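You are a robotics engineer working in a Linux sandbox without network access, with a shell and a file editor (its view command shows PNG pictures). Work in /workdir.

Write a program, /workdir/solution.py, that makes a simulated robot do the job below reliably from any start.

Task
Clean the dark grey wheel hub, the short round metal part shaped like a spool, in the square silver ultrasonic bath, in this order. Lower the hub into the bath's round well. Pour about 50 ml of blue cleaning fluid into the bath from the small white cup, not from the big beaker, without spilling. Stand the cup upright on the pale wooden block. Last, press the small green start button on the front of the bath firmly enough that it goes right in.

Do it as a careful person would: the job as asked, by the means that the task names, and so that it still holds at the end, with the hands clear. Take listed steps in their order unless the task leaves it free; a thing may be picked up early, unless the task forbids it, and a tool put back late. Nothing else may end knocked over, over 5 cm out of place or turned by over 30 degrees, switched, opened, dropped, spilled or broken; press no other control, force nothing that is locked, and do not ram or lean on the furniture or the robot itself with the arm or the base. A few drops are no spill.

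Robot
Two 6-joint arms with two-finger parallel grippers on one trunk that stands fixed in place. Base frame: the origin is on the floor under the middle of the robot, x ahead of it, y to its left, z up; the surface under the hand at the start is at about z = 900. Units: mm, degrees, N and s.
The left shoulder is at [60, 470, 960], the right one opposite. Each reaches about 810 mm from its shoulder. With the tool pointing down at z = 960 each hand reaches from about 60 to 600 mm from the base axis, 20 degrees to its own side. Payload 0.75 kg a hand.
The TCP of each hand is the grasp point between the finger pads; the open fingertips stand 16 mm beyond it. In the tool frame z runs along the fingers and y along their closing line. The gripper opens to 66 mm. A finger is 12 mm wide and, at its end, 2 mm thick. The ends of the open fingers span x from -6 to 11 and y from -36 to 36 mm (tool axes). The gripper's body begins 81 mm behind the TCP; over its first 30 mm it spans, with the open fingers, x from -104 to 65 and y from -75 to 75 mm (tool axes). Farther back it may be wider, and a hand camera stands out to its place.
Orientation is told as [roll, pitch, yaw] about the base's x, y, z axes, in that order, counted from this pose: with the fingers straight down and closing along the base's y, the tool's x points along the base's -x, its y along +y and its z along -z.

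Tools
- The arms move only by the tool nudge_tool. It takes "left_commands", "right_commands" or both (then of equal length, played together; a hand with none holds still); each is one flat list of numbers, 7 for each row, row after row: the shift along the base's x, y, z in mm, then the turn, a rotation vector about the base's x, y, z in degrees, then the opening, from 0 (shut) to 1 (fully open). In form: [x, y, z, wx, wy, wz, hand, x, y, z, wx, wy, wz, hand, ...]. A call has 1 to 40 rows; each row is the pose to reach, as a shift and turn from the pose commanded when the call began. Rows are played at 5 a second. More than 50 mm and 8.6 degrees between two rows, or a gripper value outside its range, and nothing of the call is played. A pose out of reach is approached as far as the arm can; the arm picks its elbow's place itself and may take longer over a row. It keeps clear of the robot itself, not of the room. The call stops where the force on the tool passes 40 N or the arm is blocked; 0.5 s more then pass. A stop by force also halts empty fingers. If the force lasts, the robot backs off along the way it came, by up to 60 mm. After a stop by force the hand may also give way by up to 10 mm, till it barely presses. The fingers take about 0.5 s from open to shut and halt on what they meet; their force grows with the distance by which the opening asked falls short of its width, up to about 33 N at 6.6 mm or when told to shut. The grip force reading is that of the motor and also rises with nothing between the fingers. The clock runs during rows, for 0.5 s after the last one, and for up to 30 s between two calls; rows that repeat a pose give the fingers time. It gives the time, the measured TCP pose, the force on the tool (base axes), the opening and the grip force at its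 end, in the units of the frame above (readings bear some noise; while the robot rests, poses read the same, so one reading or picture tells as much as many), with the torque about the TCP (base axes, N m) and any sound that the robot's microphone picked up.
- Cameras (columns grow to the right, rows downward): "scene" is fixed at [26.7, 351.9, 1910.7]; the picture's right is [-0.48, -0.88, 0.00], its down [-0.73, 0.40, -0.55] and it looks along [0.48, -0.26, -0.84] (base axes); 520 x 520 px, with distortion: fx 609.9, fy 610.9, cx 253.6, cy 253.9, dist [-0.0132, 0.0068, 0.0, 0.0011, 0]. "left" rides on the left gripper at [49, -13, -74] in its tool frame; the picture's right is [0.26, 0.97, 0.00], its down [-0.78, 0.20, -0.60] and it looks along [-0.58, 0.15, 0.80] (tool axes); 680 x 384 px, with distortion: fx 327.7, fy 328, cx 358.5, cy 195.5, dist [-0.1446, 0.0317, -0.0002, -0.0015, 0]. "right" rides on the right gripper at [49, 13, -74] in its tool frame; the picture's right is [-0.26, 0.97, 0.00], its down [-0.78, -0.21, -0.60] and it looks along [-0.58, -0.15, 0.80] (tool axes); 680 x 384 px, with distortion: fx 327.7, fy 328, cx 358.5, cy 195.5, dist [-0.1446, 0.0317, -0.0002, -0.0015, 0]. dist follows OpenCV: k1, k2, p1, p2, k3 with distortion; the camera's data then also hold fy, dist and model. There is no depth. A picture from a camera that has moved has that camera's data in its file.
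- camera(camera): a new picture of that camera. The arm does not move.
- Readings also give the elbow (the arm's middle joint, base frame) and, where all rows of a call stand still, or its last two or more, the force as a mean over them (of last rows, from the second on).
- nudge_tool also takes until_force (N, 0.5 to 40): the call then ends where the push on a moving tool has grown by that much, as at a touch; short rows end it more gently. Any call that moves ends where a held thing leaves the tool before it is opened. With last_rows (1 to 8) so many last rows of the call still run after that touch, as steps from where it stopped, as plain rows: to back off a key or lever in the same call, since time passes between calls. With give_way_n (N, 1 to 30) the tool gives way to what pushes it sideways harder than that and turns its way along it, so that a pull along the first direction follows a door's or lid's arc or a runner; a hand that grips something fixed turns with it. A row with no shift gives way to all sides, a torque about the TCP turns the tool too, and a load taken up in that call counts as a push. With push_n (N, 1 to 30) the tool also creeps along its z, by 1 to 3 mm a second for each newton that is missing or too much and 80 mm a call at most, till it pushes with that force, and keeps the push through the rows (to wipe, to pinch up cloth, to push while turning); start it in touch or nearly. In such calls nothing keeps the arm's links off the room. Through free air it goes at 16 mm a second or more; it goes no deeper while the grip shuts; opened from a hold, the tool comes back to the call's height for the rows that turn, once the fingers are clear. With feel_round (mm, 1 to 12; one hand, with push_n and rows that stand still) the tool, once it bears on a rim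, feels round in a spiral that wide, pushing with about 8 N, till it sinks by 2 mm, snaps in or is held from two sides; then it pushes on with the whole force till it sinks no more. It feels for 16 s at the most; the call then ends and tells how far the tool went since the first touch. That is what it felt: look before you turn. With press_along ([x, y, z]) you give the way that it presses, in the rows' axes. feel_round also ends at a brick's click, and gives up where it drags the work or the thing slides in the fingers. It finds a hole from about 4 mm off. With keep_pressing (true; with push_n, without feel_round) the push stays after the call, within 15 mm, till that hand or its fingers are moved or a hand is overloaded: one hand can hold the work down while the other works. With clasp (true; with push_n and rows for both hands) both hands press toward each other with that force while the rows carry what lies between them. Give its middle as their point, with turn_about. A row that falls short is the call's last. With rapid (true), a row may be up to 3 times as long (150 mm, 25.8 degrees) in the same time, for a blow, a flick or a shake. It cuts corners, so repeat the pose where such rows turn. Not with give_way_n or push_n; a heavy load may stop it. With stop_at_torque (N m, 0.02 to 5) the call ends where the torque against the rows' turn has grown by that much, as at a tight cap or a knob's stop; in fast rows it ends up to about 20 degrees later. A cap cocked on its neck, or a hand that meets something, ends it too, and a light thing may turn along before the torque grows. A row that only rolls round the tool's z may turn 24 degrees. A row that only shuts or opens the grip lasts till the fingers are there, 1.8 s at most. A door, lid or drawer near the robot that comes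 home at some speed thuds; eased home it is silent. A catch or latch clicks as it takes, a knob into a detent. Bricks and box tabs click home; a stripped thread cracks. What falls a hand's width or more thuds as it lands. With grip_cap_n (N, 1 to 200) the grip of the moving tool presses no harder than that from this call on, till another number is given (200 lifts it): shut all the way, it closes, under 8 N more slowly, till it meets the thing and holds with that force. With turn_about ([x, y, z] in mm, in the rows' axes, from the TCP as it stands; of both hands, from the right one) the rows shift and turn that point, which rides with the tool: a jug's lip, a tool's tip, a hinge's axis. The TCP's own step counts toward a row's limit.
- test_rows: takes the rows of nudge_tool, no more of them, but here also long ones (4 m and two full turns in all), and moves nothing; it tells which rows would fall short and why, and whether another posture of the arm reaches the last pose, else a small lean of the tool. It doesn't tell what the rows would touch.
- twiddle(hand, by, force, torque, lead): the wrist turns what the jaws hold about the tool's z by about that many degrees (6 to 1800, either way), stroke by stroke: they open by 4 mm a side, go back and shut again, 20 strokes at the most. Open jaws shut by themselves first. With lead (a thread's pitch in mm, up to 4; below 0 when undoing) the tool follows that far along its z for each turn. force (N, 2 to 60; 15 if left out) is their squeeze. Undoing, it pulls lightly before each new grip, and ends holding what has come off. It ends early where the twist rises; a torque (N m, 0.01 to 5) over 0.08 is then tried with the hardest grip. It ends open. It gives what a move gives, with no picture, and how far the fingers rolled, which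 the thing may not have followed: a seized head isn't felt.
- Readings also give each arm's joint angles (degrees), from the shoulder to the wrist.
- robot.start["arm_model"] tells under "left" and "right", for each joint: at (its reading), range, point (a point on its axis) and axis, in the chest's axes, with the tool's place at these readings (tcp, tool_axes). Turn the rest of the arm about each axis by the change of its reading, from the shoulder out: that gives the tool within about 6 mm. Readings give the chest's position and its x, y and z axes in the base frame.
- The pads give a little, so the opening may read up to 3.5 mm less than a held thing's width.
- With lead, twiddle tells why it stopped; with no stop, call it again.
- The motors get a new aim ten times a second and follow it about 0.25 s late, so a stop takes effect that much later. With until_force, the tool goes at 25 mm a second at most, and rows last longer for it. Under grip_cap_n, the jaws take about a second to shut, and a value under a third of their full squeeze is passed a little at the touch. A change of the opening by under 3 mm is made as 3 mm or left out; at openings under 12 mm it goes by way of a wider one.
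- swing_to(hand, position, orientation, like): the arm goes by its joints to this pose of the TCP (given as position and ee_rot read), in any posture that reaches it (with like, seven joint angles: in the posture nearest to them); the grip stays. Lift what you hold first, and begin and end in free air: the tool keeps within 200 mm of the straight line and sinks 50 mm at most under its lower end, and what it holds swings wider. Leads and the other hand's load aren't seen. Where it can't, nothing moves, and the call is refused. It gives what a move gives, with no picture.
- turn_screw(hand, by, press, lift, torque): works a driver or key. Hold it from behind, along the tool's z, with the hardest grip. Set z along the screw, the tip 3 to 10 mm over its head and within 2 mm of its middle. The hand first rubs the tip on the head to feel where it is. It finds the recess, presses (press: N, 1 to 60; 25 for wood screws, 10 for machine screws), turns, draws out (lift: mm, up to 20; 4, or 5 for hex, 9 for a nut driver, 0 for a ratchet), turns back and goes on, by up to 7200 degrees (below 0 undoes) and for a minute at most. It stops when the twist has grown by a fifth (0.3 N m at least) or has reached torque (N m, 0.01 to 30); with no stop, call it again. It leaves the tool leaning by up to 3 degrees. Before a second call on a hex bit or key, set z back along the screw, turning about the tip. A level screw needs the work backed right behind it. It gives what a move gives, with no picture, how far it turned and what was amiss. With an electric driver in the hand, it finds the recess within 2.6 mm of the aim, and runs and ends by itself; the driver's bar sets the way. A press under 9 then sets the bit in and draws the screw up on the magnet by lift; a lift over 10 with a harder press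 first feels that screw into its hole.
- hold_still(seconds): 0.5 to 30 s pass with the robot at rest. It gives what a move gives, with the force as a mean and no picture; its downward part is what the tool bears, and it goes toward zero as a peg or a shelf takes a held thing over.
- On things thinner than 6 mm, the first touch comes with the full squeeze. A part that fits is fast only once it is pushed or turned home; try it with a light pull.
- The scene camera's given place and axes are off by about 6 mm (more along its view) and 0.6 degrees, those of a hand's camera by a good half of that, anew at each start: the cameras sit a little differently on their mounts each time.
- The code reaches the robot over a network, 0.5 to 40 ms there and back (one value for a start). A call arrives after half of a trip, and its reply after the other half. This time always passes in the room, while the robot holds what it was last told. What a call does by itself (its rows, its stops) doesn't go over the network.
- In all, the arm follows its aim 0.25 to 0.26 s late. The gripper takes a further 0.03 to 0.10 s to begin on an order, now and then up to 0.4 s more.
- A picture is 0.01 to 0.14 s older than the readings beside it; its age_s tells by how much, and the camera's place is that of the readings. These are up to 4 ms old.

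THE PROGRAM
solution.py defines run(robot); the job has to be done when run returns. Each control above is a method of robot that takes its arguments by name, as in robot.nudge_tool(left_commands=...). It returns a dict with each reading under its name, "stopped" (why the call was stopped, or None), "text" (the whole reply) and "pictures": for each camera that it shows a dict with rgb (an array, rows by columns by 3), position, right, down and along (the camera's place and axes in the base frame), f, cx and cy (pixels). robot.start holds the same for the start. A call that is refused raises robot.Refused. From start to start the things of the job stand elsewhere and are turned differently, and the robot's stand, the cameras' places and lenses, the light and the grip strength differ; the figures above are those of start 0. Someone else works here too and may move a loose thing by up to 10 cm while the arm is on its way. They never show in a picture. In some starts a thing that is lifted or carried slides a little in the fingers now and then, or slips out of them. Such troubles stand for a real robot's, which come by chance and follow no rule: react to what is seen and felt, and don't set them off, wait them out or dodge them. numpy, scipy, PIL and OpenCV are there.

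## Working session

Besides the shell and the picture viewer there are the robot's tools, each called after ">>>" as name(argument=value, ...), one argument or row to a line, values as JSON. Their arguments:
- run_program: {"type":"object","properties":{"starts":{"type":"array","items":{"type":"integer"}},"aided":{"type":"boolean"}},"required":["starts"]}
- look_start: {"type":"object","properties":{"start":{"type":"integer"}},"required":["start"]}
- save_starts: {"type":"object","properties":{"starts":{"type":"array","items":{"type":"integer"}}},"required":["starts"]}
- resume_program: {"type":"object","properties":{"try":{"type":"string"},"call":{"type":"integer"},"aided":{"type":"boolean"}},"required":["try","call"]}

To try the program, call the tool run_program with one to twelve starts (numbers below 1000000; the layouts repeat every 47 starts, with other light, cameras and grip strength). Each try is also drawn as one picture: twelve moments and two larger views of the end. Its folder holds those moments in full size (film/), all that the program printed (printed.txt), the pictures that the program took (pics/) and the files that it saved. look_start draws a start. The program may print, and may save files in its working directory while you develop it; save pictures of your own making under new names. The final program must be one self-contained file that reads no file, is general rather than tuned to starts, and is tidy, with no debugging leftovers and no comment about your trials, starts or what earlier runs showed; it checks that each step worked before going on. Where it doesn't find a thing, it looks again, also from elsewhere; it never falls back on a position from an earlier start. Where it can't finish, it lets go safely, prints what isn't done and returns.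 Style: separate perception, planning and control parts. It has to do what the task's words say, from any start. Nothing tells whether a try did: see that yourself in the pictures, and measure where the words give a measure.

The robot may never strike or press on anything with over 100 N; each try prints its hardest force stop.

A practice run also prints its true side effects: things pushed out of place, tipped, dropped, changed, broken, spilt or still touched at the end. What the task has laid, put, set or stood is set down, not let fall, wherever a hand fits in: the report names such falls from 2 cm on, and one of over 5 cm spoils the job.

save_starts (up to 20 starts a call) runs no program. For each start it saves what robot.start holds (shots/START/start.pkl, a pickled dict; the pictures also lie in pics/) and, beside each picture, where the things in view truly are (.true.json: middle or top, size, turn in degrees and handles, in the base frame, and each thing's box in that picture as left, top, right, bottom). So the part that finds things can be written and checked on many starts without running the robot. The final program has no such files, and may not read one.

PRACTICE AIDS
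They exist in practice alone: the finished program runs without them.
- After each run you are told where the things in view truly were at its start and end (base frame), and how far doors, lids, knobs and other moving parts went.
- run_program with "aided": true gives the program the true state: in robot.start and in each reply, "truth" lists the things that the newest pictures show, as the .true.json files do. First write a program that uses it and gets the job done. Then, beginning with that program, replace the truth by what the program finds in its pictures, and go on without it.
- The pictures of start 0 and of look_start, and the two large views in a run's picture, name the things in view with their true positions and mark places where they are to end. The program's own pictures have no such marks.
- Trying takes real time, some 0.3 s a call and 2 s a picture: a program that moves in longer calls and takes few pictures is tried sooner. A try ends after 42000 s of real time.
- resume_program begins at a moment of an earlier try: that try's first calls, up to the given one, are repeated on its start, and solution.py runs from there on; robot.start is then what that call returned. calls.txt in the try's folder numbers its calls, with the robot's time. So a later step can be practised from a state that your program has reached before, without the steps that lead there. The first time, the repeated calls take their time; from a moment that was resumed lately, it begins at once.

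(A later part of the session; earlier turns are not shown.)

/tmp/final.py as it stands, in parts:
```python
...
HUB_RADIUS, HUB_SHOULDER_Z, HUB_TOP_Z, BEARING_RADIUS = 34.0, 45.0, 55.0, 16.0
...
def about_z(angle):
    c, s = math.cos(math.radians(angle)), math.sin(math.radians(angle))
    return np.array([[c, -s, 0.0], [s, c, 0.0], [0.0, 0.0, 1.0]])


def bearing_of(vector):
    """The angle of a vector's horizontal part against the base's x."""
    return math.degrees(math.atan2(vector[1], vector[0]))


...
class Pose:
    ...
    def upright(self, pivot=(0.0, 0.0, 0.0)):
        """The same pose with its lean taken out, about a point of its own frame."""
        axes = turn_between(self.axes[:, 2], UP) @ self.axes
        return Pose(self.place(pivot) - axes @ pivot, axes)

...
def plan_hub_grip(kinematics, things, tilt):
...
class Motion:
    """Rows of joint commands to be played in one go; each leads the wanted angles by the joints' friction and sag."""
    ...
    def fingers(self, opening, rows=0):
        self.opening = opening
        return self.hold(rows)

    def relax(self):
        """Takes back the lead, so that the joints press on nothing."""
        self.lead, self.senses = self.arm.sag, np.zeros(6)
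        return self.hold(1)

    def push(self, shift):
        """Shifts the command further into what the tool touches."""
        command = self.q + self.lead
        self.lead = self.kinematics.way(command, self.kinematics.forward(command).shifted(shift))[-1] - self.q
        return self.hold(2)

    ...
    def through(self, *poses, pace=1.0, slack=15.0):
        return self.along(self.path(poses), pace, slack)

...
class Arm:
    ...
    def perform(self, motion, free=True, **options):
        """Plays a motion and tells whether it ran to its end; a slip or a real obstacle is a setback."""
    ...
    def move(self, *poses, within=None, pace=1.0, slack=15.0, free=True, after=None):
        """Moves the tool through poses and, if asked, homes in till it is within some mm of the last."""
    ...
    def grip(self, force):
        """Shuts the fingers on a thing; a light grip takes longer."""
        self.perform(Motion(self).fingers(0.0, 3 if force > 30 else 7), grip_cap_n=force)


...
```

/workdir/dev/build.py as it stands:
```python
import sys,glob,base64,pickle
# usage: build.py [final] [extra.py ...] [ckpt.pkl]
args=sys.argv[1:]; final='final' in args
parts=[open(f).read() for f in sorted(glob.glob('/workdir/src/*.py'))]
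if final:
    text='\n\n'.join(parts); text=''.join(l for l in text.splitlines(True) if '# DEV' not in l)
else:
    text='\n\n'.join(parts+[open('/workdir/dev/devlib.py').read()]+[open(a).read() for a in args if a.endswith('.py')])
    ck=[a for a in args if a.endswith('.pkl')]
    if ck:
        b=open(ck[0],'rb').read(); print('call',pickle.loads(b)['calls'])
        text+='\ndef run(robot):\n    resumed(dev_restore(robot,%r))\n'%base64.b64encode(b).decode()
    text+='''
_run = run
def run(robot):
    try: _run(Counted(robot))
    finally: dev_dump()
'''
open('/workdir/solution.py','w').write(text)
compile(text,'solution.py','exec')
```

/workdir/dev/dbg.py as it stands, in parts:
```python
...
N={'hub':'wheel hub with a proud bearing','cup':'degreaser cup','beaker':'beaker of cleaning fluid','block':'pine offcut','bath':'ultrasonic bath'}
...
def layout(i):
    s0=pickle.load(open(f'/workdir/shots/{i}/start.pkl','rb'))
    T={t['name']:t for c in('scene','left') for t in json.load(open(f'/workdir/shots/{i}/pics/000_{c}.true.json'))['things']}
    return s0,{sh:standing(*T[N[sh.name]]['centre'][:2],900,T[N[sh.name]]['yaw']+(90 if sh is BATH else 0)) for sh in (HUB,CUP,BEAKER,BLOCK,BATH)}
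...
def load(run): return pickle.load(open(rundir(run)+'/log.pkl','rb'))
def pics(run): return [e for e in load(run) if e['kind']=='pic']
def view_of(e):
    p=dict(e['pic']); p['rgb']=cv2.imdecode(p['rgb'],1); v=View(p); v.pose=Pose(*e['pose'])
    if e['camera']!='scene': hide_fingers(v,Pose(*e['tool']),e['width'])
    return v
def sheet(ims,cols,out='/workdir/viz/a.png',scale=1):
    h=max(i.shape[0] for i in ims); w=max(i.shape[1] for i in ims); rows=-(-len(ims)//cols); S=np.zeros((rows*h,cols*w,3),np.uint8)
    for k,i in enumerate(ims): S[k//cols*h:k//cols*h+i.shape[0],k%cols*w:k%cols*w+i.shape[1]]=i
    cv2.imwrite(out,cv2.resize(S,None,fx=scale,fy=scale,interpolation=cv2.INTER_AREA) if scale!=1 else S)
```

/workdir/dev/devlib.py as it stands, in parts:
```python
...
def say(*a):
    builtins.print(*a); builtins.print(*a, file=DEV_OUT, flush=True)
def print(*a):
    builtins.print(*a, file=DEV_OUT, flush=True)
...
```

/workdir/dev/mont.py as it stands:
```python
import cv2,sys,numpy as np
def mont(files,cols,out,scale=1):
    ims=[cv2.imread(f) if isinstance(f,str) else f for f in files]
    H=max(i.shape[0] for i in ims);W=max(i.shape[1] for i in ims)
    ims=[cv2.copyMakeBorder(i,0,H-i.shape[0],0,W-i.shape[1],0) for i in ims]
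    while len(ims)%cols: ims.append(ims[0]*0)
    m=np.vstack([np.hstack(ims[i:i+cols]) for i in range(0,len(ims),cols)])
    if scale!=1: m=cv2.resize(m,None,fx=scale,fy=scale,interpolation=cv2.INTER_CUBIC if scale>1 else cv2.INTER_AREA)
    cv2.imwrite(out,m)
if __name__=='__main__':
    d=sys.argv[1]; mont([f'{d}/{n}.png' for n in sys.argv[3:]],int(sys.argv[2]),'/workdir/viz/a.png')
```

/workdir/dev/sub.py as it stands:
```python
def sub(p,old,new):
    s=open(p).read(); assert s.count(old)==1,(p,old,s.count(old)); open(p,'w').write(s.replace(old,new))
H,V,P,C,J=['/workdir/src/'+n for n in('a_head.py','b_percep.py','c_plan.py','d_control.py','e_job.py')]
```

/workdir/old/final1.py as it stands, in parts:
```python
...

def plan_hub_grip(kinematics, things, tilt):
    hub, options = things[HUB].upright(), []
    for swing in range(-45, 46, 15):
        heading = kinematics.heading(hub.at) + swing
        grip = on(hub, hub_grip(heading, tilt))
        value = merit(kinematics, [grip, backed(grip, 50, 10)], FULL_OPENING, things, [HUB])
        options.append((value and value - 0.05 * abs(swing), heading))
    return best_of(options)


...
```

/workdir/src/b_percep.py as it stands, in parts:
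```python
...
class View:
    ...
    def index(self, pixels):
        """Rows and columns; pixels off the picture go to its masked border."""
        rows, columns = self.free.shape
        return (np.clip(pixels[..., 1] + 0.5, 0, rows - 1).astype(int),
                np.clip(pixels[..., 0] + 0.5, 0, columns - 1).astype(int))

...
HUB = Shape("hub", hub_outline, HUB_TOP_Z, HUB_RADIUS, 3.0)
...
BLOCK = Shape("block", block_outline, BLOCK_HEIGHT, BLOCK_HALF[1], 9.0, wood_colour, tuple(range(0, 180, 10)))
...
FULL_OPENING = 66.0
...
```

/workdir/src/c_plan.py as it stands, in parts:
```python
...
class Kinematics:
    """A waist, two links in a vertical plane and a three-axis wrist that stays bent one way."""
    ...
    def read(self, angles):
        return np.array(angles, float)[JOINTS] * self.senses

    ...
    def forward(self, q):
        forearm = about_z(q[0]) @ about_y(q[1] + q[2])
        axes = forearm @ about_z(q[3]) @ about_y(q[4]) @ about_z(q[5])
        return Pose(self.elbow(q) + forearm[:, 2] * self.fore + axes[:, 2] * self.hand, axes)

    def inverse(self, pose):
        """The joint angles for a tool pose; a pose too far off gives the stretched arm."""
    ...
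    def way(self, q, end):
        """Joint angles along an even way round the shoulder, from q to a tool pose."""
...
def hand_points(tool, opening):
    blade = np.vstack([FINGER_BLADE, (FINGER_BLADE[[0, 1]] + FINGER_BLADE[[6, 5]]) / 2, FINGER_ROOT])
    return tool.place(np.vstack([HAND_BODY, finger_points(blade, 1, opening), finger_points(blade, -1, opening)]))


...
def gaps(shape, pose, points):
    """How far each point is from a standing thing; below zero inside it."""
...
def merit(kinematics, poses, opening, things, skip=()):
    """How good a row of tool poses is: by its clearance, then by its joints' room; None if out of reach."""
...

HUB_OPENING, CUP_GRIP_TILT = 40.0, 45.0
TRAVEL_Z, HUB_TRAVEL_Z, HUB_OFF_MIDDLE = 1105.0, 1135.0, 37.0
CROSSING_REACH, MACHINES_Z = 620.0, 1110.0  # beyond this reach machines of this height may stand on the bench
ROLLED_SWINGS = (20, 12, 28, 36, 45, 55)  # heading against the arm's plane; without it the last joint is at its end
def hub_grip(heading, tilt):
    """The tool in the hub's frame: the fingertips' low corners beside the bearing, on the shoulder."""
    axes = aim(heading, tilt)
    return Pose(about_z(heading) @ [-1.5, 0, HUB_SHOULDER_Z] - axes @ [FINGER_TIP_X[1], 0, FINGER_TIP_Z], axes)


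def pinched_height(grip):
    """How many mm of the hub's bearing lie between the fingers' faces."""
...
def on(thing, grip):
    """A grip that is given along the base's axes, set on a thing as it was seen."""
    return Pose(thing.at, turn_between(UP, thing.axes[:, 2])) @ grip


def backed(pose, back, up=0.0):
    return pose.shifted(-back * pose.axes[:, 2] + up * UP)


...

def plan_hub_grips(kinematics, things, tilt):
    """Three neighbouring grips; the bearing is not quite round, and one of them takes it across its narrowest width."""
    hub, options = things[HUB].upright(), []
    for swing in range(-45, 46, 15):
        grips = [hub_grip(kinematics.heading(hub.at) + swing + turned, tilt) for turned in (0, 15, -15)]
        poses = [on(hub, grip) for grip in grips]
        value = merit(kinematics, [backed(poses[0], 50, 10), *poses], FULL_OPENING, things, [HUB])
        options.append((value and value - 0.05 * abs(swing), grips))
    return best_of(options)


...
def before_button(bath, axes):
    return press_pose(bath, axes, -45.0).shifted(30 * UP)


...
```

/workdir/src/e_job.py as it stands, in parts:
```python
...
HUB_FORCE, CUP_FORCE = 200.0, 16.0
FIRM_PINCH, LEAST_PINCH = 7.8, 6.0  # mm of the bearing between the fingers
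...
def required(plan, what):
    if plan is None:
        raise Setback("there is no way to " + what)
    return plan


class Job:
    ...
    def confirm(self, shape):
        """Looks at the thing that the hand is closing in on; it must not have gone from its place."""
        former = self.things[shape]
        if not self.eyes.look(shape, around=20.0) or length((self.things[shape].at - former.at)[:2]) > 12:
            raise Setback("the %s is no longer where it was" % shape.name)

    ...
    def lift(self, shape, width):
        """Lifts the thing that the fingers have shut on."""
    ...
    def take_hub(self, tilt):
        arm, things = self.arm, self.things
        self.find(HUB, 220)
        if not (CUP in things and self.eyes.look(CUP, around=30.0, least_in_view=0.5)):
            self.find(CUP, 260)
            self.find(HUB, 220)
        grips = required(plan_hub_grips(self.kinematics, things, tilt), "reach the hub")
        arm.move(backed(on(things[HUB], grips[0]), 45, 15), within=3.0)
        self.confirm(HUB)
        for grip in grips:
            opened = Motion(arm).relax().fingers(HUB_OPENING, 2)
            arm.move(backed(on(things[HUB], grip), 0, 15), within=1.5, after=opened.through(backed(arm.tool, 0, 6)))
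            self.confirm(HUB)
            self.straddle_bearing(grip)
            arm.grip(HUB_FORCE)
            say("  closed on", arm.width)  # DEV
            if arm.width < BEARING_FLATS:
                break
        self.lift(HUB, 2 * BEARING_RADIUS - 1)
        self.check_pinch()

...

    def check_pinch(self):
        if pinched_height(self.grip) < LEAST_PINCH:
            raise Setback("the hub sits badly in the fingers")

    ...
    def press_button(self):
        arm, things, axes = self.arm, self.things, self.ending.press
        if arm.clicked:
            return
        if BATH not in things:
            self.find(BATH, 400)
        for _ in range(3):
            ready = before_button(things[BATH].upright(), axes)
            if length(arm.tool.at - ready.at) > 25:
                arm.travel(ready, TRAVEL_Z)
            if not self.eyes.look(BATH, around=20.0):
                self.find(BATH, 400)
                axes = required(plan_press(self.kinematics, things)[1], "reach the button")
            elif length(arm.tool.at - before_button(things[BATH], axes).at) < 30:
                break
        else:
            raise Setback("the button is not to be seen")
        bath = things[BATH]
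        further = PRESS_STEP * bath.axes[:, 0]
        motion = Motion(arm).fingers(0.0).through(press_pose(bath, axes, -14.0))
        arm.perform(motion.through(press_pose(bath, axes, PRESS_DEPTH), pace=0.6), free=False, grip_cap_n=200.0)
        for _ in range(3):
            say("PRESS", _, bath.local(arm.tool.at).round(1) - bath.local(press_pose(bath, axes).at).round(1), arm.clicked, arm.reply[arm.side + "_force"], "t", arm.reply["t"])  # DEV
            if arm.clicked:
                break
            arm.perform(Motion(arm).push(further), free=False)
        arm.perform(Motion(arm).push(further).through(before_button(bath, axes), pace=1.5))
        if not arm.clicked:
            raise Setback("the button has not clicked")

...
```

View /workdir/runs/035_start46/film.png

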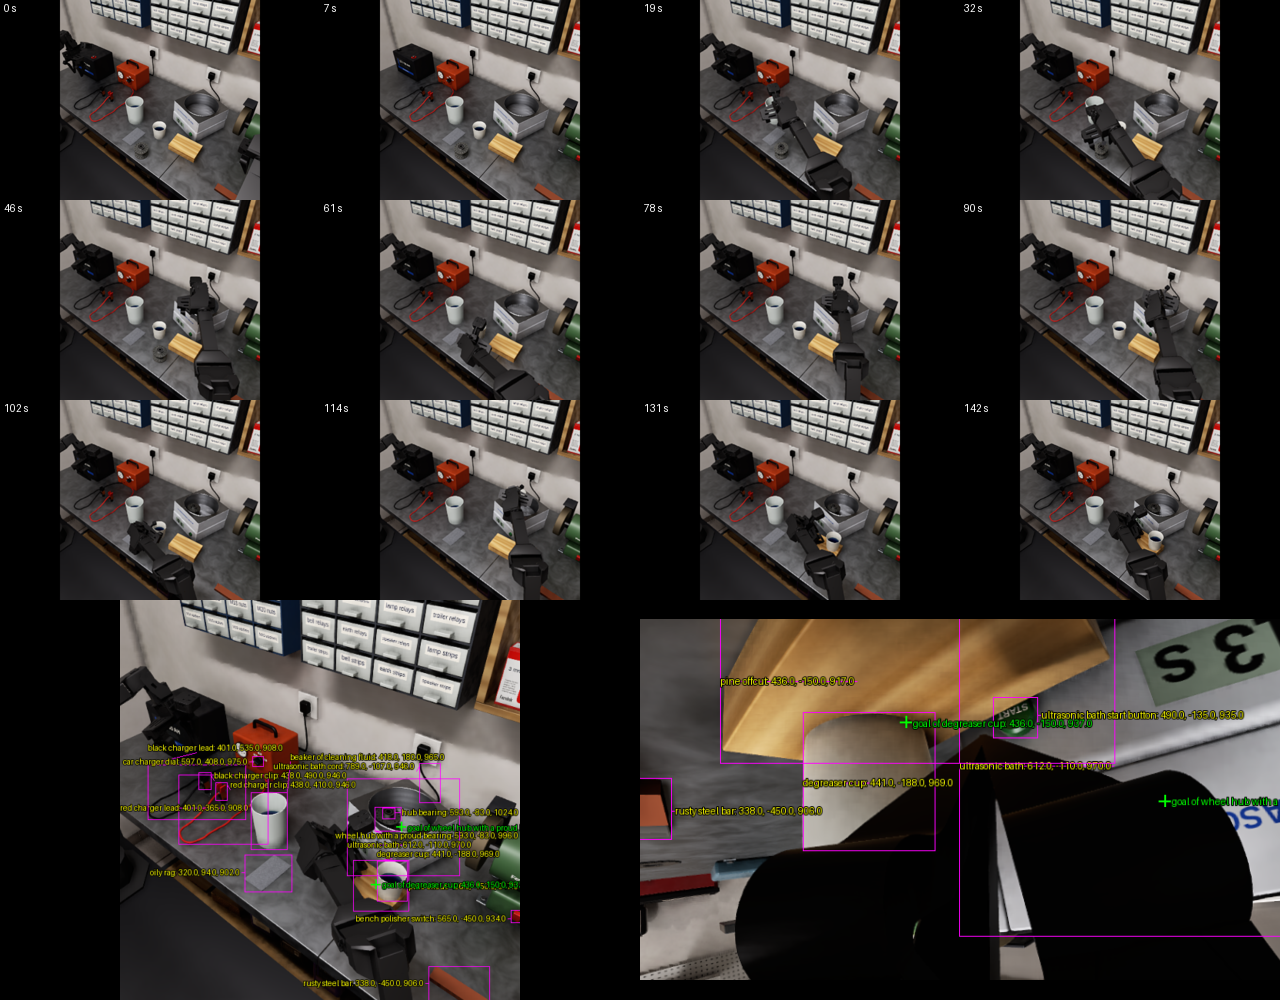

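```bash
cd /workdir && cat > /tmp/a.py <<'E'
exec(open('/workdir/dev/dbg.py').read())
for r in sys.argv[1:]:
    L=load(r); s,T=layout(46); k=Kinematics(s,'right')
    for e in L[-14:]:
        if e['kind']=='pic':
            t={t['name']:t for t in e['truth']}
            print(r,'pic',e['camera'],e['t'],[(n,t[N[n]]['centre'],t[N[n]]['yaw']) for n in('block','cup') if N[n] in t],[(f[0],f[1].round()) for f in e['fits']])
        if e['kind']=='move':
            tool=k.forward(e['q']+e['offsets']); Hh=hand_points(tool,e['opening'])
            print(r,'move',e['reply']['t'],len(e['cmd']),tool.at.round(),'block gap %.0f'%gaps(BLOCK,T[BLOCK],Hh).min(),Hh[gaps(BLOCK,T[BLOCK],Hh).argmin()].round(),e['reply']['right_force'],'min on way',[round(gaps(BLOCK,T[BLOCK],hand_points(k.forward(c-e['sag']+e['offsets']),e['opening'])).min()) for c in e['cmd']][-14:])
E
python3 /tmp/a.py 35.46 35.93
```

```text
35.46 move 126.5 8 [ 344. -222. 1016.] block gap 74 [ 360. -251. 1001.] [2.5, 0.8, -8.3] min on way [13, 13, 28, 40, 53, 65, 74, 74]
35.46 move 131.4 22 [ 434. -116.  962.] block gap 10 [457. -89. 944.] [0.8, 5.4, 5.8] min on way [106, 103, 100, 99, 101, 106, 111, 102, 72, 52, 36, 22, 10, 10]
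35.46 pic left 19.3 [('block', [418.0, -153.0, 917.0], -86.0), ('cup', [429.0, -184.0, 969.0], -37.0)] [('cup', array([ 432., -190.,  934.]))]
35.46 move 135.0 15 [ 369. -220. 1106.] block gap 157 [ 383. -250. 1090.] [12.5, 11.7, 9.4] min on way [52, 70, 92, 118, 146, 162, 154, 153, 154, 157, 160, 162, 159, 159]
35.46 pic right 135.0 [('block', [418.0, -153.0, 917.0], -86.0), ('cup', [428.0, -188.0, 969.0], -33.0)] [('cup', array([ 430., -196.,  934.]))]
35.46 move 138.6 14 [ 435. -120.  966.] block gap 14 [459. -93. 948.] [-1.1, -1.6, 3.8] min on way [147, 144, 142, 140, 139, 140, 145, 112, 84, 60, 41, 24, 10, 10]
35.46 pic right 138.6 [('block', [418.0, -153.0, 917.0], -86.0), ('cup', [430.0, -190.0, 969.0], -33.0)] [('bath', array([ 623., -116.,  901.]))]
35.46 move 140.6 6 [ 487. -129.  954.] block gap 17 [ 467. -128.  950.] [-17.3, -10.4, 4.6] min on way [0, 4, 0, 1, 8, 8]
35.46 move 142.2 5 [ 443. -120.  980.] block gap 29 [ 446. -125.  963.] [12.2, 17.9, -0.1] min on way [8, 8, 23, 34, 34]
35.93 move 244.0 8 [ 325. -220. 1027.] block gap 90 [ 342. -249. 1013.] [1.9, 1.3, -8.6] min on way [28, 28, 42, 54, 68, 82, 93, 93]
35.93 move 249.2 23 [ 437. -115.  967.] block gap 16 [463. -94. 949.] [-11.9, -17.3, -1.9] min on way [111, 106, 102, 102, 105, 110, 116, 90, 70, 52, 37, 26, 16, 16]
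35.93 pic left 19.9 [('block', [418.0, -153.0, 917.0], -86.0), ('cup', [416.0, -188.0, 969.0], -33.0)] [('cup', array([ 422., -197.,  933.]))]
35.93 move 252.9 16 [ 364. -215. 1099.] block gap 150 [ 379. -245. 1082.] [12.1, 10.9, 8.1] min on way [67, 87, 113, 139, 161, 153, 152, 152, 155, 158, 161, 162, 151, 151]
35.93 pic right 252.9 [('block', [418.0, -153.0, 917.0], -86.0), ('cup', [416.0, -189.0, 969.0], -33.0)] [('cup', array([ 419., -193.,  934.]))]
35.93 move 256.9 16 [ 439. -117.  969.] block gap 17 [465. -97. 950.] [-9.4, -14.9, -1.0] min on way [144, 142, 140, 139, 141, 145, 124, 98, 77, 57, 41, 27, 16, 16]
35.93 pic right 256.9 [('block', [418.0, -153.0, 917.0], -86.0), ('cup', [420.0, -191.0, 969.0], -34.0)] [('bath', array([ 624., -112.,  896.]))]
35.93 move 258.9 6 [ 490. -126.  945.] block gap 12 [ 470. -122.  942.] [-17.8, -14.4, 0.1] min on way [4, 6, 0, 5, 8, 8]
35.93 move 260.6 6 [ 448. -117.  974.] block gap 22 [ 453. -118.  956.] [14.3, 20.0, -0.6] min on way [8, 8, 19, 23, 31, 31]
```

```bash
cd /workdir && cat > /tmp/e.py <<'E'
exec(open('/workdir/dev/sub.py').read())
sub(P,'''def plan_hub_grips(kinematics, things, tilt):
    """Three neighbouring grips; the bearing is not quite round, and one of them takes it across its narrowest width."""
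    hub, options = things[HUB].upright(), []
    for swing in range(-45, 46, 15):
        grips = [hub_grip(kinematics.heading(hub.at) + swing + turned, tilt) for turned in (0, 15, -15)]
        poses = [on(hub, grip) for grip in grips]
        value = merit(kinematics, [backed(poses[0], 50, 10), *poses], FULL_OPENING, things, [HUB])
        options.append((value and value - 0.05 * abs(swing), grips))
''','''def plan_hub_grip(kinematics, things, tilt):
    """The heading of the grip, with room to turn it a little either way."""
    hub, options = things[HUB].upright(), []
    for swing in range(-45, 46, 15):
        heading = kinematics.heading(hub.at) + swing
        grips = [on(hub, hub_grip(heading + turned, tilt)) for turned in (0, MOST_SKEW, -MOST_SKEW)]
        value = merit(kinematics, [backed(grips[0], 50, 10), *grips], FULL_OPENING, things, [HUB])
        options.append((value and value - 0.05 * abs(swing), heading))
''')
sub(P,"HUB_OPENING, CUP_GRIP_TILT = 40.0, 45.0\n","HUB_OPENING, CUP_GRIP_TILT = 40.0, 45.0\nFLAT_WIDTH, SKEW_WIDTH, MOST_SKEW = 29.2, 31.5, 20.0  # the bearing is not quite round; it is held best where it is narrowest\n")
s=open(J).read()
a=s.index('        grips = required(plan_hub_grips'); b=s.index('    def check_pinch')
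s=s[:a]+'''        heading = required(plan_hub_grip(self.kinematics, things, tilt), "reach the hub")
        arm.move(backed(on(things[HUB], hub_grip(heading, tilt)), 45, 15), within=3.0)
        self.confirm(HUB)
        self.pinch_bearing(hub_grip(heading, tilt))
        skew = np.interp(arm.width, (FLAT_WIDTH, SKEW_WIDTH), (0.0, MOST_SKEW))
        for turned in (skew, -skew):
            if arm.width > FLAT_WIDTH + 0.6:
                self.pinch_bearing(hub_grip(heading + turned, tilt))
        self.lift(HUB, 2 * BEARING_RADIUS - 1)
        self.check_pinch()

    def pinch_bearing(self, grip):
        """Sets the fingertips down on the hub's shoulder, as deep beside the bearing as they go, and shuts them."""
        arm, things = self.arm, self.things
        opened = Motion(arm).relax().fingers(HUB_OPENING, 2).through(backed(arm.tool, 0, 6))
        arm.move(backed(on(things[HUB], grip), 0, 15), within=1.5, after=opened)
        self.confirm(HUB)
        for _ in range(5):
            arm.move(backed(on(things[HUB], grip), 0, 7), within=1.3)
            arm.move(backed(on(things[HUB], grip), 0, -2.5), free=False)
            self.confirm(HUB)
            print("  off", (about_z(-bearing_of(grip.axes[:, 2])) @ (arm.tool.at - on(things[HUB], grip).at)).round(1), "pinch", pinched_height(things[HUB].inverse() @ arm.tool))  # DEV
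            if pinched_height(things[HUB].inverse() @ arm.tool) > FIRM_PINCH:
                break
        arm.grip(HUB_FORCE)
        say("  closed on", arm.width)  # DEV

'''+s[b:]
open(J,'w').write(s)
sub(J,"Motion(arm).fingers(0.0).through(press_pose","Motion(arm).fingers(0.0, 1).through(press_pose")
sub(J,"        arm.perform(Motion(arm).push(further).through(before_button(bath, axes), pace=1.5))\n","        back = before_button(bath, axes)\n        arm.perform(Motion(arm).push(further).through(back, backed(back, 0, 70), pace=2.0))\n")
E
python3 /tmp/e.py; python3 dev/build.py; cat > /tmp/a.py <<'E'
exec(open('/workdir/dev/dbg.py').read())
ims=[]
for r in ('35.46','35.140'):
    P=pics(r); ims+=[view_of(e).rgb[...,::-1].astype('uint8') for e in P[-3:]]
sheet(ims,3,scale=.7)
E
python3 /tmp/a.py
```

```text
(no output)
```

View /workdir/viz/a.png

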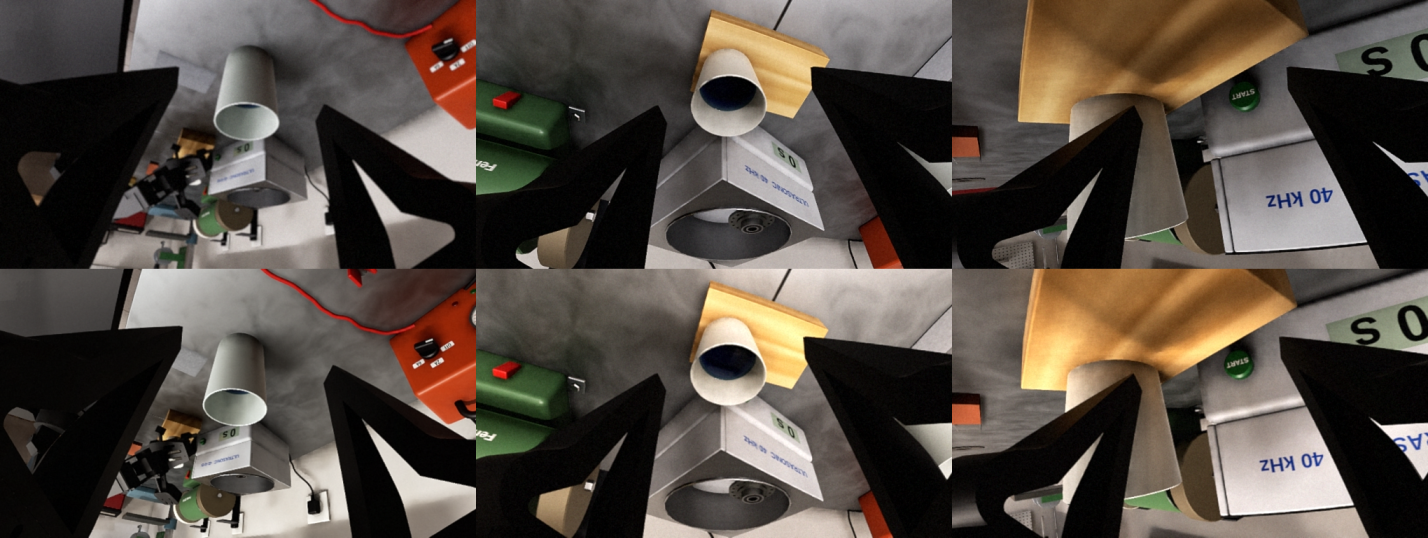

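>>> run_program(
  starts=[187,940,941,942,943,944,945,947,948,949,950,951],
  aided=true,
)

```text
start 187: the program ran to its end; ended at 159 s after 117 calls; force stops 0; side effects: none; picture: runs/036_start187/film.png
truly, at the start (base frame, mm): wheel hub with a proud bearing middle [266.0, -3.0, 922.0], turned 79.0 degrees; ultrasonic bath middle [612.0, -110.0, 970.0], turned -110.0 degrees; degreaser cup middle [409.0, 2.0, 935.0], turned -55.0 degrees; pine offcut middle [418.0, -153.0, 917.0], turned -86.0 degrees; ultrasonic bath start button middle [490.0, -135.0, 935.0], slid to -0.0 (shut 0.0, open 4.0); black charger clip middle [438.0, 490.0, 946.0], turned 90.0 degrees; rusty steel bar middle [338.0, -450.0, 906.0], turned -90.0 degrees; red charger clip middle [438.0, 410.0, 946.0], turned 90.0 degrees; black charger lead middle [401.0, 535.0, 908.0]; red charger lead middle [401.0, 365.0, 908.0]; tarnished brass strip middle [279.0, -665.0, 906.0], turned 90.0 degrees; bench polisher switch middle [565.0, -450.0, 934.0], turned to -14.0 degrees (shut -14.0, open 14.0); car charger dial middle [597.0, 408.0, 975.0], turned to 0.0 degrees (shut 0.0, open 140.0); wire wheel and mop middle [638.0, -450.0, 1030.0], turned to 0.0 degrees (shut 0.0, open 360.0); beaker of cleaning fluid middle [418.0, 180.0, 965.0], turned 90.0 degrees; car battery charger middle [678.0, 450.0, 983.0], turned -90.0 degrees
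truly, at the end (base frame, mm): wheel hub with a proud bearing middle [591.0, -86.0, 996.0], turned 59.0 degrees; ultrasonic bath middle [612.0, -110.0, 970.0], turned -110.0 degrees; degreaser cup middle [445.0, -185.0, 969.0], turned -46.0 degrees; pine offcut middle [436.0, -151.0, 917.0], turned -96.0 degrees; ultrasonic bath start button middle [490.0, -135.0, 935.0], slid to -0.0 (shut 0.0, open 4.0); hub bearing middle [591.0, -86.0, 1024.0], slid to 0.0 (shut 0.0, open 9.0); red charger clip middle [438.0, 410.0, 946.0], turned 90.0 degrees; red charger lead middle [401.0, 365.0, 908.0]; black charger clip middle [438.0, 490.0, 946.0], turned 90.0 degrees; oily rag middle [320.0, 94.0, 902.0], its own corners [[375.0, 67.0, 901.0], [373.0, 67.0, 903.0], [265.0, 69.0, 903.0], [266.0, 69.0, 901.0]], 72% lying open; beaker of cleaning fluid middle [418.0, 180.0, 965.0], turned 90.0 degrees; black charger lead middle [401.0, 535.0, 908.0]; car charger dial middle [597.0, 408.0, 975.0], turned to 0.0 degrees (shut 0.0, open 140.0); ultrasonic bath cord middle [789.0, -106.0, 946.0]; bench polisher switch middle [565.0, -450.0, 934.0], turned to -14.0 degrees (shut -14.0, open 14.0); rusty steel bar middle [338.0, -450.0, 906.0], turned -90.0 degrees
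truly, parts that move: ultrasonic bath start button slides from 0 (shut) to 4 (open) mm: -0 at the start, -0 to 4 on the way, -0 at the end; bench polisher switch turns from -14 (shut) to 14 (open) degrees: -14 at the start, -14 to -14 on the way, -14 at the end; car charger dial turns from 0 (shut) to 140 (open) degrees: 0 at the start, 0 to 0 on the way, 0 at the end; wire wheel and mop turns from 0 (shut) to 360 (open) degrees: 0 at the start, 0 to 0 on the way, 0 at the end; hub bearing slides from 0 (shut) to 9 (open) mm: 0 at the start, 0 to 0 on the way, 0 at the end; speaker strips drawer slides from 0 (shut) to 115 (open) mm: 0 at the start, 0 to 0 on the way, 0 at the end; earth strips drawer slides from 0 (shut) to 115 (open) mm: 0 at the start, 0 to 0 on the way, 0 at the end; lamp strips drawer slides from 0 (shut) to 115 (open) mm: 0 at the start, 0 to 0 on the way, 0 at the end
  closed on 30.6
  closed on 31.3
  closed on 29.2
POUR t 131.2 V 94.0 last 63.4
LEFT 43.3 poured 50.6 t 137.9
PRESS 0 [-0.6  6.4  7.9] True [-15.9, -11.2, 3.8] t 157.0
DONE t 158.9

start 940: the program ran to its end; ended at 160 s after 106 calls; force stops 0; side effects: none; picture: runs/036_start940/film.png
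truly, at the start (base frame, mm): wheel hub with a proud bearing middle [323.0, 132.0, 922.0], turned -153.0 degrees; ultrasonic bath middle [727.0, 265.0, 970.0], turned -111.0 degrees; degreaser cup middle [503.0, 85.0, 935.0], turned 18.0 degrees; pine offcut middle [335.0, -29.0, 917.0], turned 12.0 degrees; ultrasonic bath start button middle [605.0, 242.0, 935.0], slid to -0.0 (shut 0.0, open 4.0); tarnished brass strip middle [329.0, -415.0, 906.0], turned 90.0 degrees; beaker of cleaning fluid middle [468.0, 430.0, 965.0], turned 90.0 degrees; oily rag middle [370.0, 344.0, 902.0], its own corners [[425.0, 317.0, 901.0], [423.0, 317.0, 903.0], [315.0, 319.0, 903.0], [316.0, 319.0, 901.0]], 72% lying open; greasy sprocket middle [360.0, -650.0, 901.0], turned 90.0 degrees; red charger lead middle [451.0, 615.0, 908.0]; red charger clip middle [488.0, 660.0, 946.0], turned 90.0 degrees; rusty steel bar middle [388.0, -200.0, 906.0], turned -90.0 degrees; hub bearing middle [323.0, 132.0, 950.0], slid to 0.0 (shut 0.0, open 9.0); black charger lead middle [451.0, 785.0, 908.0]; drill chuck middle [568.0, -800.0, 1243.0], turned to 0.0 degrees (shut 0.0, open 360.0); car charger dial middle [647.0, 658.0, 975.0], turned to 0.0 degrees (shut 0.0, open 140.0)
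truly, at the end (base frame, mm): wheel hub with a proud bearing middle [706.0, 283.0, 996.0], turned -128.0 degrees; ultrasonic bath middle [730.0, 264.0, 970.0], turned -110.0 degrees; degreaser cup middle [337.0, -30.0, 969.0], turned 1.0 degrees; pine offcut middle [335.0, -29.0, 917.0], turned 12.0 degrees; ultrasonic bath start button middle [609.0, 238.0, 935.0], slid to -0.0 (shut 0.0, open 4.0); hub bearing middle [706.0, 283.0, 1024.0], slid to 0.0 (shut 0.0, open 9.0); beaker of cleaning fluid middle [468.0, 430.0, 965.0], turned 90.0 degrees; oily rag middle [370.0, 344.0, 902.0], its own corners [[425.0, 317.0, 901.0], [423.0, 317.0, 903.0], [315.0, 319.0, 903.0], [316.0, 319.0, 901.0]], 72% lying open; tarnished brass strip middle [329.0, -415.0, 906.0], turned 90.0 degrees; rusty steel bar middle [388.0, -200.0, 906.0], turned -90.0 degrees; ultrasonic bath plug middle [887.0, 200.0, 1080.0], turned -90.0 degrees; ultrasonic bath cord middle [875.0, 217.0, 938.0]; earth strips drawer middle [817.0, 262.0, 1323.0], slid to 0.0 (shut 0.0, open 115.0); red charger lead middle [451.0, 615.0, 908.0]; speaker strips drawer middle [817.0, 148.0, 1323.0], slid to 0.0 (shut 0.0, open 115.0); bell strips drawer middle [817.0, 378.0, 1323.0], slid to 0.0 (shut 0.0, open 115.0)
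truly, parts that move: ultrasonic bath start button slides from 0 (shut) to 4 (open) mm: -0 at the start, -0 to 4 on the way, -0 at the end; hub bearing slides from 0 (shut) to 9 (open) mm: 0 at the start, 0 to 0 on the way, 0 at the end; drill chuck turns from 0 (shut) to 360 (open) degrees: 0 at the start, 0 to 0 on the way, 0 at the end; car charger dial turns from 0 (shut) to 140 (open) degrees: 0 at the start, 0 to 0 on the way, 0 at the end; earth strips drawer slides from 0 (shut) to 115 (open) mm: 0 at the start, 0 to 0 on the way, 0 at the end; bell strips drawer slides from 0 (shut) to 115 (open) mm: 0 at the start, 0 to 0 on the way, 0 at the end; speaker strips drawer slides from 0 (shut) to 115 (open) mm: 0 at the start, 0 to 0 on the way, 0 at the end; bench polisher switch turns from -14 (shut) to 14 (open) degrees: -14 at the start, -14 to -14 on the way, -14 at the end
SETBACK 29.4 the hub is no longer where it was
  closed on 30.8
  closed on 29.4
POUR t 138.6 V 80.7 last 68.0
LEFT 34.9 poured 45.8 t 148.5
PRESS 0 [ 3.5 -0.5 -7.2] True [-22.7, 12.1, 1.6] t 158.6
DONE t 160.5

start 941: the program ran to its end; ended at 164 s after 149 calls; force stops 5, the hardest at 48 N; side effects: none; picture: runs/036_start941/film.png
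truly, at the start (base frame, mm): wheel hub with a proud bearing middle [276.0, 215.0, 922.0], turned 82.0 degrees; ultrasonic bath middle [581.0, 247.0, 970.0], turned -91.0 degrees; degreaser cup middle [373.0, 142.0, 935.0], turned -171.0 degrees; pine offcut middle [477.0, -117.0, 917.0], turned 79.0 degrees; ultrasonic bath start button middle [474.0, 183.0, 935.0], slid to -0.0 (shut 0.0, open 4.0); beaker of cleaning fluid middle [418.0, 380.0, 965.0], turned 90.0 degrees; tarnished brass strip middle [279.0, -465.0, 906.0], turned 90.0 degrees; red charger lead middle [401.0, 565.0, 908.0]; red charger clip middle [438.0, 610.0, 946.0], turned 90.0 degrees; oily rag middle [320.0, 294.0, 902.0], its own corners [[375.0, 267.0, 901.0], [373.0, 267.0, 903.0], [265.0, 269.0, 903.0], [266.0, 269.0, 901.0]], 72% lying open; hub bearing middle [276.0, 215.0, 950.0], slid to 0.0 (shut 0.0, open 9.0); black charger clip middle [438.0, 690.0, 946.0], turned 90.0 degrees; rusty steel bar middle [338.0, -250.0, 906.0], turned -90.0 degrees; greasy sprocket middle [310.0, -700.0, 901.0], turned 90.0 degrees; car charger dial middle [597.0, 608.0, 975.0], turned to 0.0 degrees (shut 0.0, open 140.0); black charger lead middle [401.0, 735.0, 908.0]
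truly, at the end (base frame, mm): wheel hub with a proud bearing middle [297.0, 263.0, 922.0], turned 93.0 degrees; ultrasonic bath middle [581.0, 247.0, 970.0], turned -91.0 degrees; degreaser cup middle [373.0, 142.0, 935.0], turned -171.0 degrees; pine offcut middle [477.0, -117.0, 917.0], turned 79.0 degrees; ultrasonic bath start button middle [474.0, 183.0, 935.0], slid to -0.0 (shut 0.0, open 4.0); hub bearing middle [297.0, 263.0, 950.0], slid to 0.0 (shut 0.0, open 9.0); oily rag middle [321.0, 319.0, 902.0], its own corners [[362.0, 273.0, 901.0], [360.0, 274.0, 903.0], [261.0, 318.0, 902.0], [263.0, 316.0, 901.0]], 68% lying open; beaker of cleaning fluid middle [418.0, 380.0, 965.0], turned 90.0 degrees; tarnished brass strip middle [279.0, -465.0, 906.0], turned 90.0 degrees; rusty steel bar middle [338.0, -250.0, 906.0], turned -90.0 degrees; red charger lead middle [401.0, 565.0, 908.0]; bench polisher switch middle [565.0, -250.0, 934.0], turned to -14.0 degrees (shut -14.0, open 14.0); wire wheel and mop middle [638.0, -250.0, 1030.0], turned to 0.0 degrees (shut 0.0, open 360.0); red charger clip middle [438.0, 610.0, 946.0], turned 90.0 degrees; greasy sprocket middle [310.0, -700.0, 901.0], turned 90.0 degrees; black charger clip middle [438.0, 690.0, 946.0], turned 90.0 degrees
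truly, parts that move: ultrasonic bath start button slides from 0 (shut) to 4 (open) mm: -0 at the start, -0 to -0 on the way, -0 at the end; hub bearing slides from 0 (shut) to 9 (open) mm: 0 at the start, 0 to 0 on the way, 0 at the end; car charger dial turns from 0 (shut) to 140 (open) degrees: 0 at the start, 0 to 0 on the way, 0 at the end; bench polisher switch turns from -14 (shut) to 14 (open) degrees: -14 at the start, -14 to -14 on the way, -14 at the end; wire wheel and mop turns from 0 (shut) to 360 (open) degrees: 0 at the start, 0 to 0 on the way, 0 at the end
SETBACK 39.6 stopped in row 2 (left hand): the force on the tool passed its limit at 48 N (the readings are from after the stop); the commanded pose is now the measured one
SETBACK 74.8 stopped in row 2 (left hand): the force on the tool passed its limit at 47 N (the readings are from after the stop); the commanded pose is now the measured one
SETBACK 102.6 stopped in row 2 (left hand): the force on the tool passed its limit at 48 N (the readings are from after the stop); the commanded pose is now the measured one
SETBACK 132.6 stopped in row 2 (left hand): the force on the tool passed its limit at 48 N (the readings are from after the stop); the commanded pose is now the measured one
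SETBACK 160.1 stopped in row 2 (left hand): the force on the tool passed its limit at 40 N (the readings are from after the stop); the commanded pose is now the measured one
NOT DONE lower the hub into the well

start 942: the program ran to its end; ended at 160 s after 119 calls; force stops 0; side effects: none; picture: runs/036_start942/film.png
truly, at the start (base frame, mm): wheel hub with a proud bearing middle [304.0, 142.0, 922.0], turned -8.0 degrees; ultrasonic bath middle [670.0, 187.0, 970.0], turned -108.0 degrees; degreaser cup middle [496.0, -6.0, 935.0], turned 54.0 degrees; pine offcut middle [287.0, -102.0, 917.0], turned -165.0 degrees; ultrasonic bath start button middle [549.0, 157.0, 935.0], slid to -0.0 (shut 0.0, open 4.0); tarnished brass strip middle [279.0, -515.0, 906.0], turned 90.0 degrees; red charger clip middle [438.0, 560.0, 946.0], turned 90.0 degrees; beaker of cleaning fluid middle [418.0, 330.0, 965.0], turned 90.0 degrees; red charger lead middle [401.0, 515.0, 908.0]; black charger clip middle [438.0, 640.0, 946.0], turned 90.0 degrees; rusty steel bar middle [338.0, -300.0, 906.0], turned -90.0 degrees; oily rag middle [320.0, 244.0, 902.0], its own corners [[375.0, 217.0, 901.0], [373.0, 217.0, 903.0], [265.0, 219.0, 903.0], [266.0, 219.0, 901.0]], 72% lying open; black charger lead middle [401.0, 685.0, 908.0]; car charger dial middle [597.0, 558.0, 975.0], turned to 0.0 degrees (shut 0.0, open 140.0); greasy sprocket middle [310.0, -750.0, 901.0], turned 90.0 degrees; bench polisher switch middle [565.0, -300.0, 934.0], turned to -14.0 degrees (shut -14.0, open 14.0)
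truly, at the end (base frame, mm): wheel hub with a proud bearing middle [660.0, 149.0, 996.0], turned 40.0 degrees; ultrasonic bath middle [673.0, 186.0, 970.0], turned -107.0 degrees; degreaser cup middle [288.0, -105.0, 969.0], turned 33.0 degrees; pine offcut middle [287.0, -102.0, 917.0], turned -165.0 degrees; ultrasonic bath start button middle [553.0, 154.0, 935.0], slid to -0.0 (shut 0.0, open 4.0); hub bearing middle [660.0, 149.0, 1024.0], slid to 0.0 (shut 0.0, open 9.0); beaker of cleaning fluid middle [418.0, 330.0, 965.0], turned 90.0 degrees; oily rag middle [320.0, 244.0, 902.0], its own corners [[375.0, 217.0, 901.0], [373.0, 217.0, 903.0], [265.0, 219.0, 903.0], [266.0, 219.0, 901.0]], 72% lying open; rusty steel bar middle [338.0, -300.0, 906.0], turned -90.0 degrees; tarnished brass strip middle [279.0, -515.0, 906.0], turned 90.0 degrees; ultrasonic bath plug middle [837.0, 100.0, 1080.0], turned -90.0 degrees; ultrasonic bath cord middle [819.0, 125.0, 938.0]; earth strip middle [760.0, 176.0, 1315.0], turned -95.0 degrees; red charger lead middle [401.0, 515.0, 908.0]; bench polisher switch middle [565.0, -300.0, 934.0], turned to -14.0 degrees (shut -14.0, open 14.0); earth strips drawer middle [767.0, 162.0, 1323.0], slid to 0.0 (shut 0.0, open 115.0)
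truly, parts that move: ultrasonic bath start button slides from 0 (shut) to 4 (open) mm: -0 at the start, -0 to 4 on the way, -0 at the end; car charger dial turns from 0 (shut) to 140 (open) degrees: 0 at the start, 0 to 0 on the way, 0 at the end; bench polisher switch turns from -14 (shut) to 14 (open) degrees: -14 at the start, -14 to -14 on the way, -14 at the end; wire wheel and mop turns from 0 (shut) to 360 (open) degrees: 0 at the start, 0 to 0 on the way, 0 at the end; hub bearing slides from 0 (shut) to 9 (open) mm: 0 at the start, 0 to 0 on the way, 0 at the end; bell strips drawer slides from 0 (shut) to 115 (open) mm: 0 at the start, 0 to 0 on the way, 0 at the end; earth strips drawer slides from 0 (shut) to 115 (open) mm: 0 at the start, 0 to 0 on the way, 0 at the end; speaker strips drawer slides from 0 (shut) to 115 (open) mm: 0 at the start, 0 to 0 on the way, 0 at the end
SETBACK 31.9 the hub is no longer where it was
  closed on 31.2
  closed on 30.0
  closed on 30.0
POUR t 139.1 V 82.1 last 67.5
LEFT 36.7 poured 45.4 t 146.6
PRESS 0 [ 3.6 -3.1 -5.6] True [-20.1, 13.4, 1.4] t 157.9
DONE t 159.8

start 943: the program ran to its end; ended at 146 s after 95 calls; force stops 0; side effects: none; picture: runs/036_start943/film.png
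truly, at the start (base frame, mm): wheel hub with a proud bearing middle [308.0, 50.0, 922.0], turned 142.0 degrees; ultrasonic bath middle [697.0, 195.0, 970.0], turned -95.0 degrees; degreaser cup middle [413.0, 79.0, 935.0], turned 157.0 degrees; pine offcut middle [369.0, -111.0, 917.0], turned -96.0 degrees; ultrasonic bath start button middle [585.0, 139.0, 935.0], slid to -0.0 (shut 0.0, open 4.0); tarnished brass strip middle [329.0, -515.0, 906.0], turned 90.0 degrees; red charger clip middle [488.0, 560.0, 946.0], turned 90.0 degrees; red charger lead middle [451.0, 515.0, 908.0]; beaker of cleaning fluid middle [468.0, 330.0, 965.0], turned 90.0 degrees; rusty steel bar middle [388.0, -300.0, 906.0], turned -90.0 degrees; black charger clip middle [488.0, 640.0, 946.0], turned 90.0 degrees; oily rag middle [370.0, 244.0, 902.0], its own corners [[425.0, 217.0, 901.0], [423.0, 217.0, 903.0], [315.0, 219.0, 903.0], [316.0, 219.0, 901.0]], 72% lying open; black charger lead middle [451.0, 685.0, 908.0]; greasy sprocket middle [360.0, -750.0, 901.0], turned 90.0 degrees; car charger dial middle [647.0, 558.0, 975.0], turned to 0.0 degrees (shut 0.0, open 140.0); bench polisher switch middle [615.0, -300.0, 934.0], turned to -14.0 degrees (shut -14.0, open 14.0)
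truly, at the end (base frame, mm): wheel hub with a proud bearing middle [684.0, 216.0, 996.0], turned 152.0 degrees; ultrasonic bath middle [700.0, 195.0, 970.0], turned -94.0 degrees; degreaser cup middle [368.0, -112.0, 969.0], turned 141.0 degrees; pine offcut middle [369.0, -110.0, 917.0], turned -96.0 degrees; ultrasonic bath start button middle [589.0, 137.0, 935.0], slid to -0.0 (shut 0.0, open 4.0); hub bearing middle [684.0, 216.0, 1024.0], slid to 0.0 (shut 0.0, open 9.0); beaker of cleaning fluid middle [468.0, 330.0, 965.0], turned 90.0 degrees; oily rag middle [370.0, 244.0, 902.0], its own corners [[425.0, 217.0, 901.0], [423.0, 217.0, 903.0], [315.0, 219.0, 903.0], [316.0, 219.0, 901.0]], 72% lying open; rusty steel bar middle [388.0, -300.0, 906.0], turned -90.0 degrees; tarnished brass strip middle [329.0, -515.0, 906.0], turned 90.0 degrees; ultrasonic bath cord middle [868.0, 141.0, 938.0]; ultrasonic bath plug middle [887.0, 100.0, 1080.0], turned -90.0 degrees; bench polisher switch middle [615.0, -300.0, 934.0], turned to -14.0 degrees (shut -14.0, open 14.0); earth strip middle [810.0, 176.0, 1315.0], turned -95.0 degrees; red charger lead middle [451.0, 515.0, 908.0]; wire wheel and mop middle [688.0, -300.0, 1030.0], turned to 0.0 degrees (shut 0.0, open 360.0)
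truly, parts that move: ultrasonic bath start button slides from 0 (shut) to 4 (open) mm: -0 at the start, -0 to 4 on the way, -0 at the end; car charger dial turns from 0 (shut) to 140 (open) degrees: 0 at the start, 0 to 0 on the way, 0 at the end; bench polisher switch turns from -14 (shut) to 14 (open) degrees: -14 at the start, -14 to -14 on the way, -14 at the end; wire wheel and mop turns from 0 (shut) to 360 (open) degrees: 0 at the start, 0 to 0 on the way, 0 at the end; hub bearing slides from 0 (shut) to 9 (open) mm: 0 at the start, 0 to 0 on the way, 0 at the end; bell strips drawer slides from 0 (shut) to 115 (open) mm: 0 at the start, 0 to 0 on the way, 0 at the end; earth strips drawer slides from 0 (shut) to 115 (open) mm: 0 at the start, 0 to 0 on the way, 0 at the end; speaker strips drawer slides from 0 (shut) to 115 (open) mm: 0 at the start, 0 to 0 on the way, 0 at the end
  closed on 30.9
  closed on 29.3
POUR t 122.5 V 97.4 last 62.3
LEFT 44.6 poured 52.8 t 132.2
PRESS 0 [ 3.5 -3.6 -4.5] True [-20.6, 10.5, 2.2] t 144.0
DONE t 146.0

start 944: the program ran to its end; ended at 117 s after 90 calls; force stops 0; side effects: none; picture: runs/036_start944/film.png
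truly, at the start (base frame, mm): wheel hub with a proud bearing middle [272.0, 101.0, 922.0], turned 65.0 degrees; ultrasonic bath middle [616.0, 150.0, 970.0], turned -90.0 degrees; degreaser cup middle [461.0, -15.0, 935.0], turned -42.0 degrees; pine offcut middle [476.0, -155.0, 917.0], turned 36.0 degrees; ultrasonic bath start button middle [510.0, 85.0, 935.0], slid to -0.0 (shut 0.0, open 4.0); tarnished brass strip middle [279.0, -515.0, 906.0], turned 90.0 degrees; red charger clip middle [438.0, 560.0, 946.0], turned 90.0 degrees; beaker of cleaning fluid middle [418.0, 330.0, 965.0], turned 90.0 degrees; red charger lead middle [401.0, 515.0, 908.0]; rusty steel bar middle [338.0, -300.0, 906.0], turned -90.0 degrees; oily rag middle [320.0, 244.0, 902.0], its own corners [[375.0, 217.0, 901.0], [373.0, 217.0, 903.0], [265.0, 219.0, 903.0], [266.0, 219.0, 901.0]], 72% lying open; black charger lead middle [401.0, 685.0, 908.0]; car charger dial middle [597.0, 558.0, 975.0], turned to 0.0 degrees (shut 0.0, open 140.0); greasy sprocket middle [310.0, -750.0, 901.0], turned 90.0 degrees; bench polisher switch middle [565.0, -300.0, 934.0], turned to -14.0 degrees (shut -14.0, open 14.0); wire wheel and mop middle [638.0, -300.0, 1030.0], turned to 0.0 degrees (shut 0.0, open 360.0)
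truly, at the end (base frame, mm): wheel hub with a proud bearing middle [597.0, 114.0, 996.0], turned 80.0 degrees; ultrasonic bath middle [617.0, 150.0, 970.0], turned -90.0 degrees; degreaser cup middle [474.0, -149.0, 969.0], turned -66.0 degrees; pine offcut middle [476.0, -155.0, 917.0], turned 36.0 degrees; ultrasonic bath start button middle [511.0, 85.0, 935.0], slid to -0.0 (shut 0.0, open 4.0); hub bearing middle [597.0, 114.0, 1024.0], slid to 0.0 (shut 0.0, open 9.0); oily rag middle [320.0, 244.0, 902.0], its own corners [[375.0, 217.0, 901.0], [373.0, 217.0, 903.0], [265.0, 219.0, 903.0], [266.0, 219.0, 901.0]], 72% lying open; beaker of cleaning fluid middle [418.0, 330.0, 965.0], turned 90.0 degrees; rusty steel bar middle [338.0, -300.0, 906.0], turned -90.0 degrees; tarnished brass strip middle [279.0, -515.0, 906.0], turned 90.0 degrees; bench polisher switch middle [565.0, -300.0, 934.0], turned to -14.0 degrees (shut -14.0, open 14.0); wire wheel and mop middle [638.0, -300.0, 1030.0], turned to 0.0 degrees (shut 0.0, open 360.0); ultrasonic bath cord middle [798.0, 124.0, 938.0]; ultrasonic bath plug middle [837.0, 100.0, 1080.0], turned -90.0 degrees; speaker strips drawer middle [767.0, 48.0, 1323.0], slid to 0.0 (shut 0.0, open 115.0); earth strips drawer middle [767.0, 162.0, 1323.0], slid to 0.0 (shut 0.0, open 115.0)
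truly, parts that move: ultrasonic bath start button slides from 0 (shut) to 4 (open) mm: -0 at the start, -0 to 4 on the way, -0 at the end; car charger dial turns from 0 (shut) to 140 (open) degrees: 0 at the start, 0 to 0 on the way, 0 at the end; bench polisher switch turns from -14 (shut) to 14 (open) degrees: -14 at the start, -14 to -14 on the way, -14 at the end; wire wheel and mop turns from 0 (shut) to 360 (open) degrees: 0 at the start, 0 to 0 on the way, 0 at the end; hub bearing slides from 0 (shut) to 9 (open) mm: 0 at the start, 0 to 0 on the way, 0 at the end; bell strips drawer slides from 0 (shut) to 115 (open) mm: 0 at the start, 0 to 0 on the way, 0 at the end; earth strips drawer slides from 0 (shut) to 115 (open) mm: 0 at the start, 0 to 0 on the way, 0 at the end; speaker strips drawer slides from 0 (shut) to 115 (open) mm: 0 at the start, 0 to 0 on the way, 0 at the end
  closed on 31.0
  closed on 29.5
POUR t 96.4 V 76.6 last 69.6
LEFT 32.1 poured 44.5 t 104.0
PRESS 0 [ 1.7 -9.2  3.1] True [-17.8, 13.7, 1.1] t 115.4
DONE t 117.3

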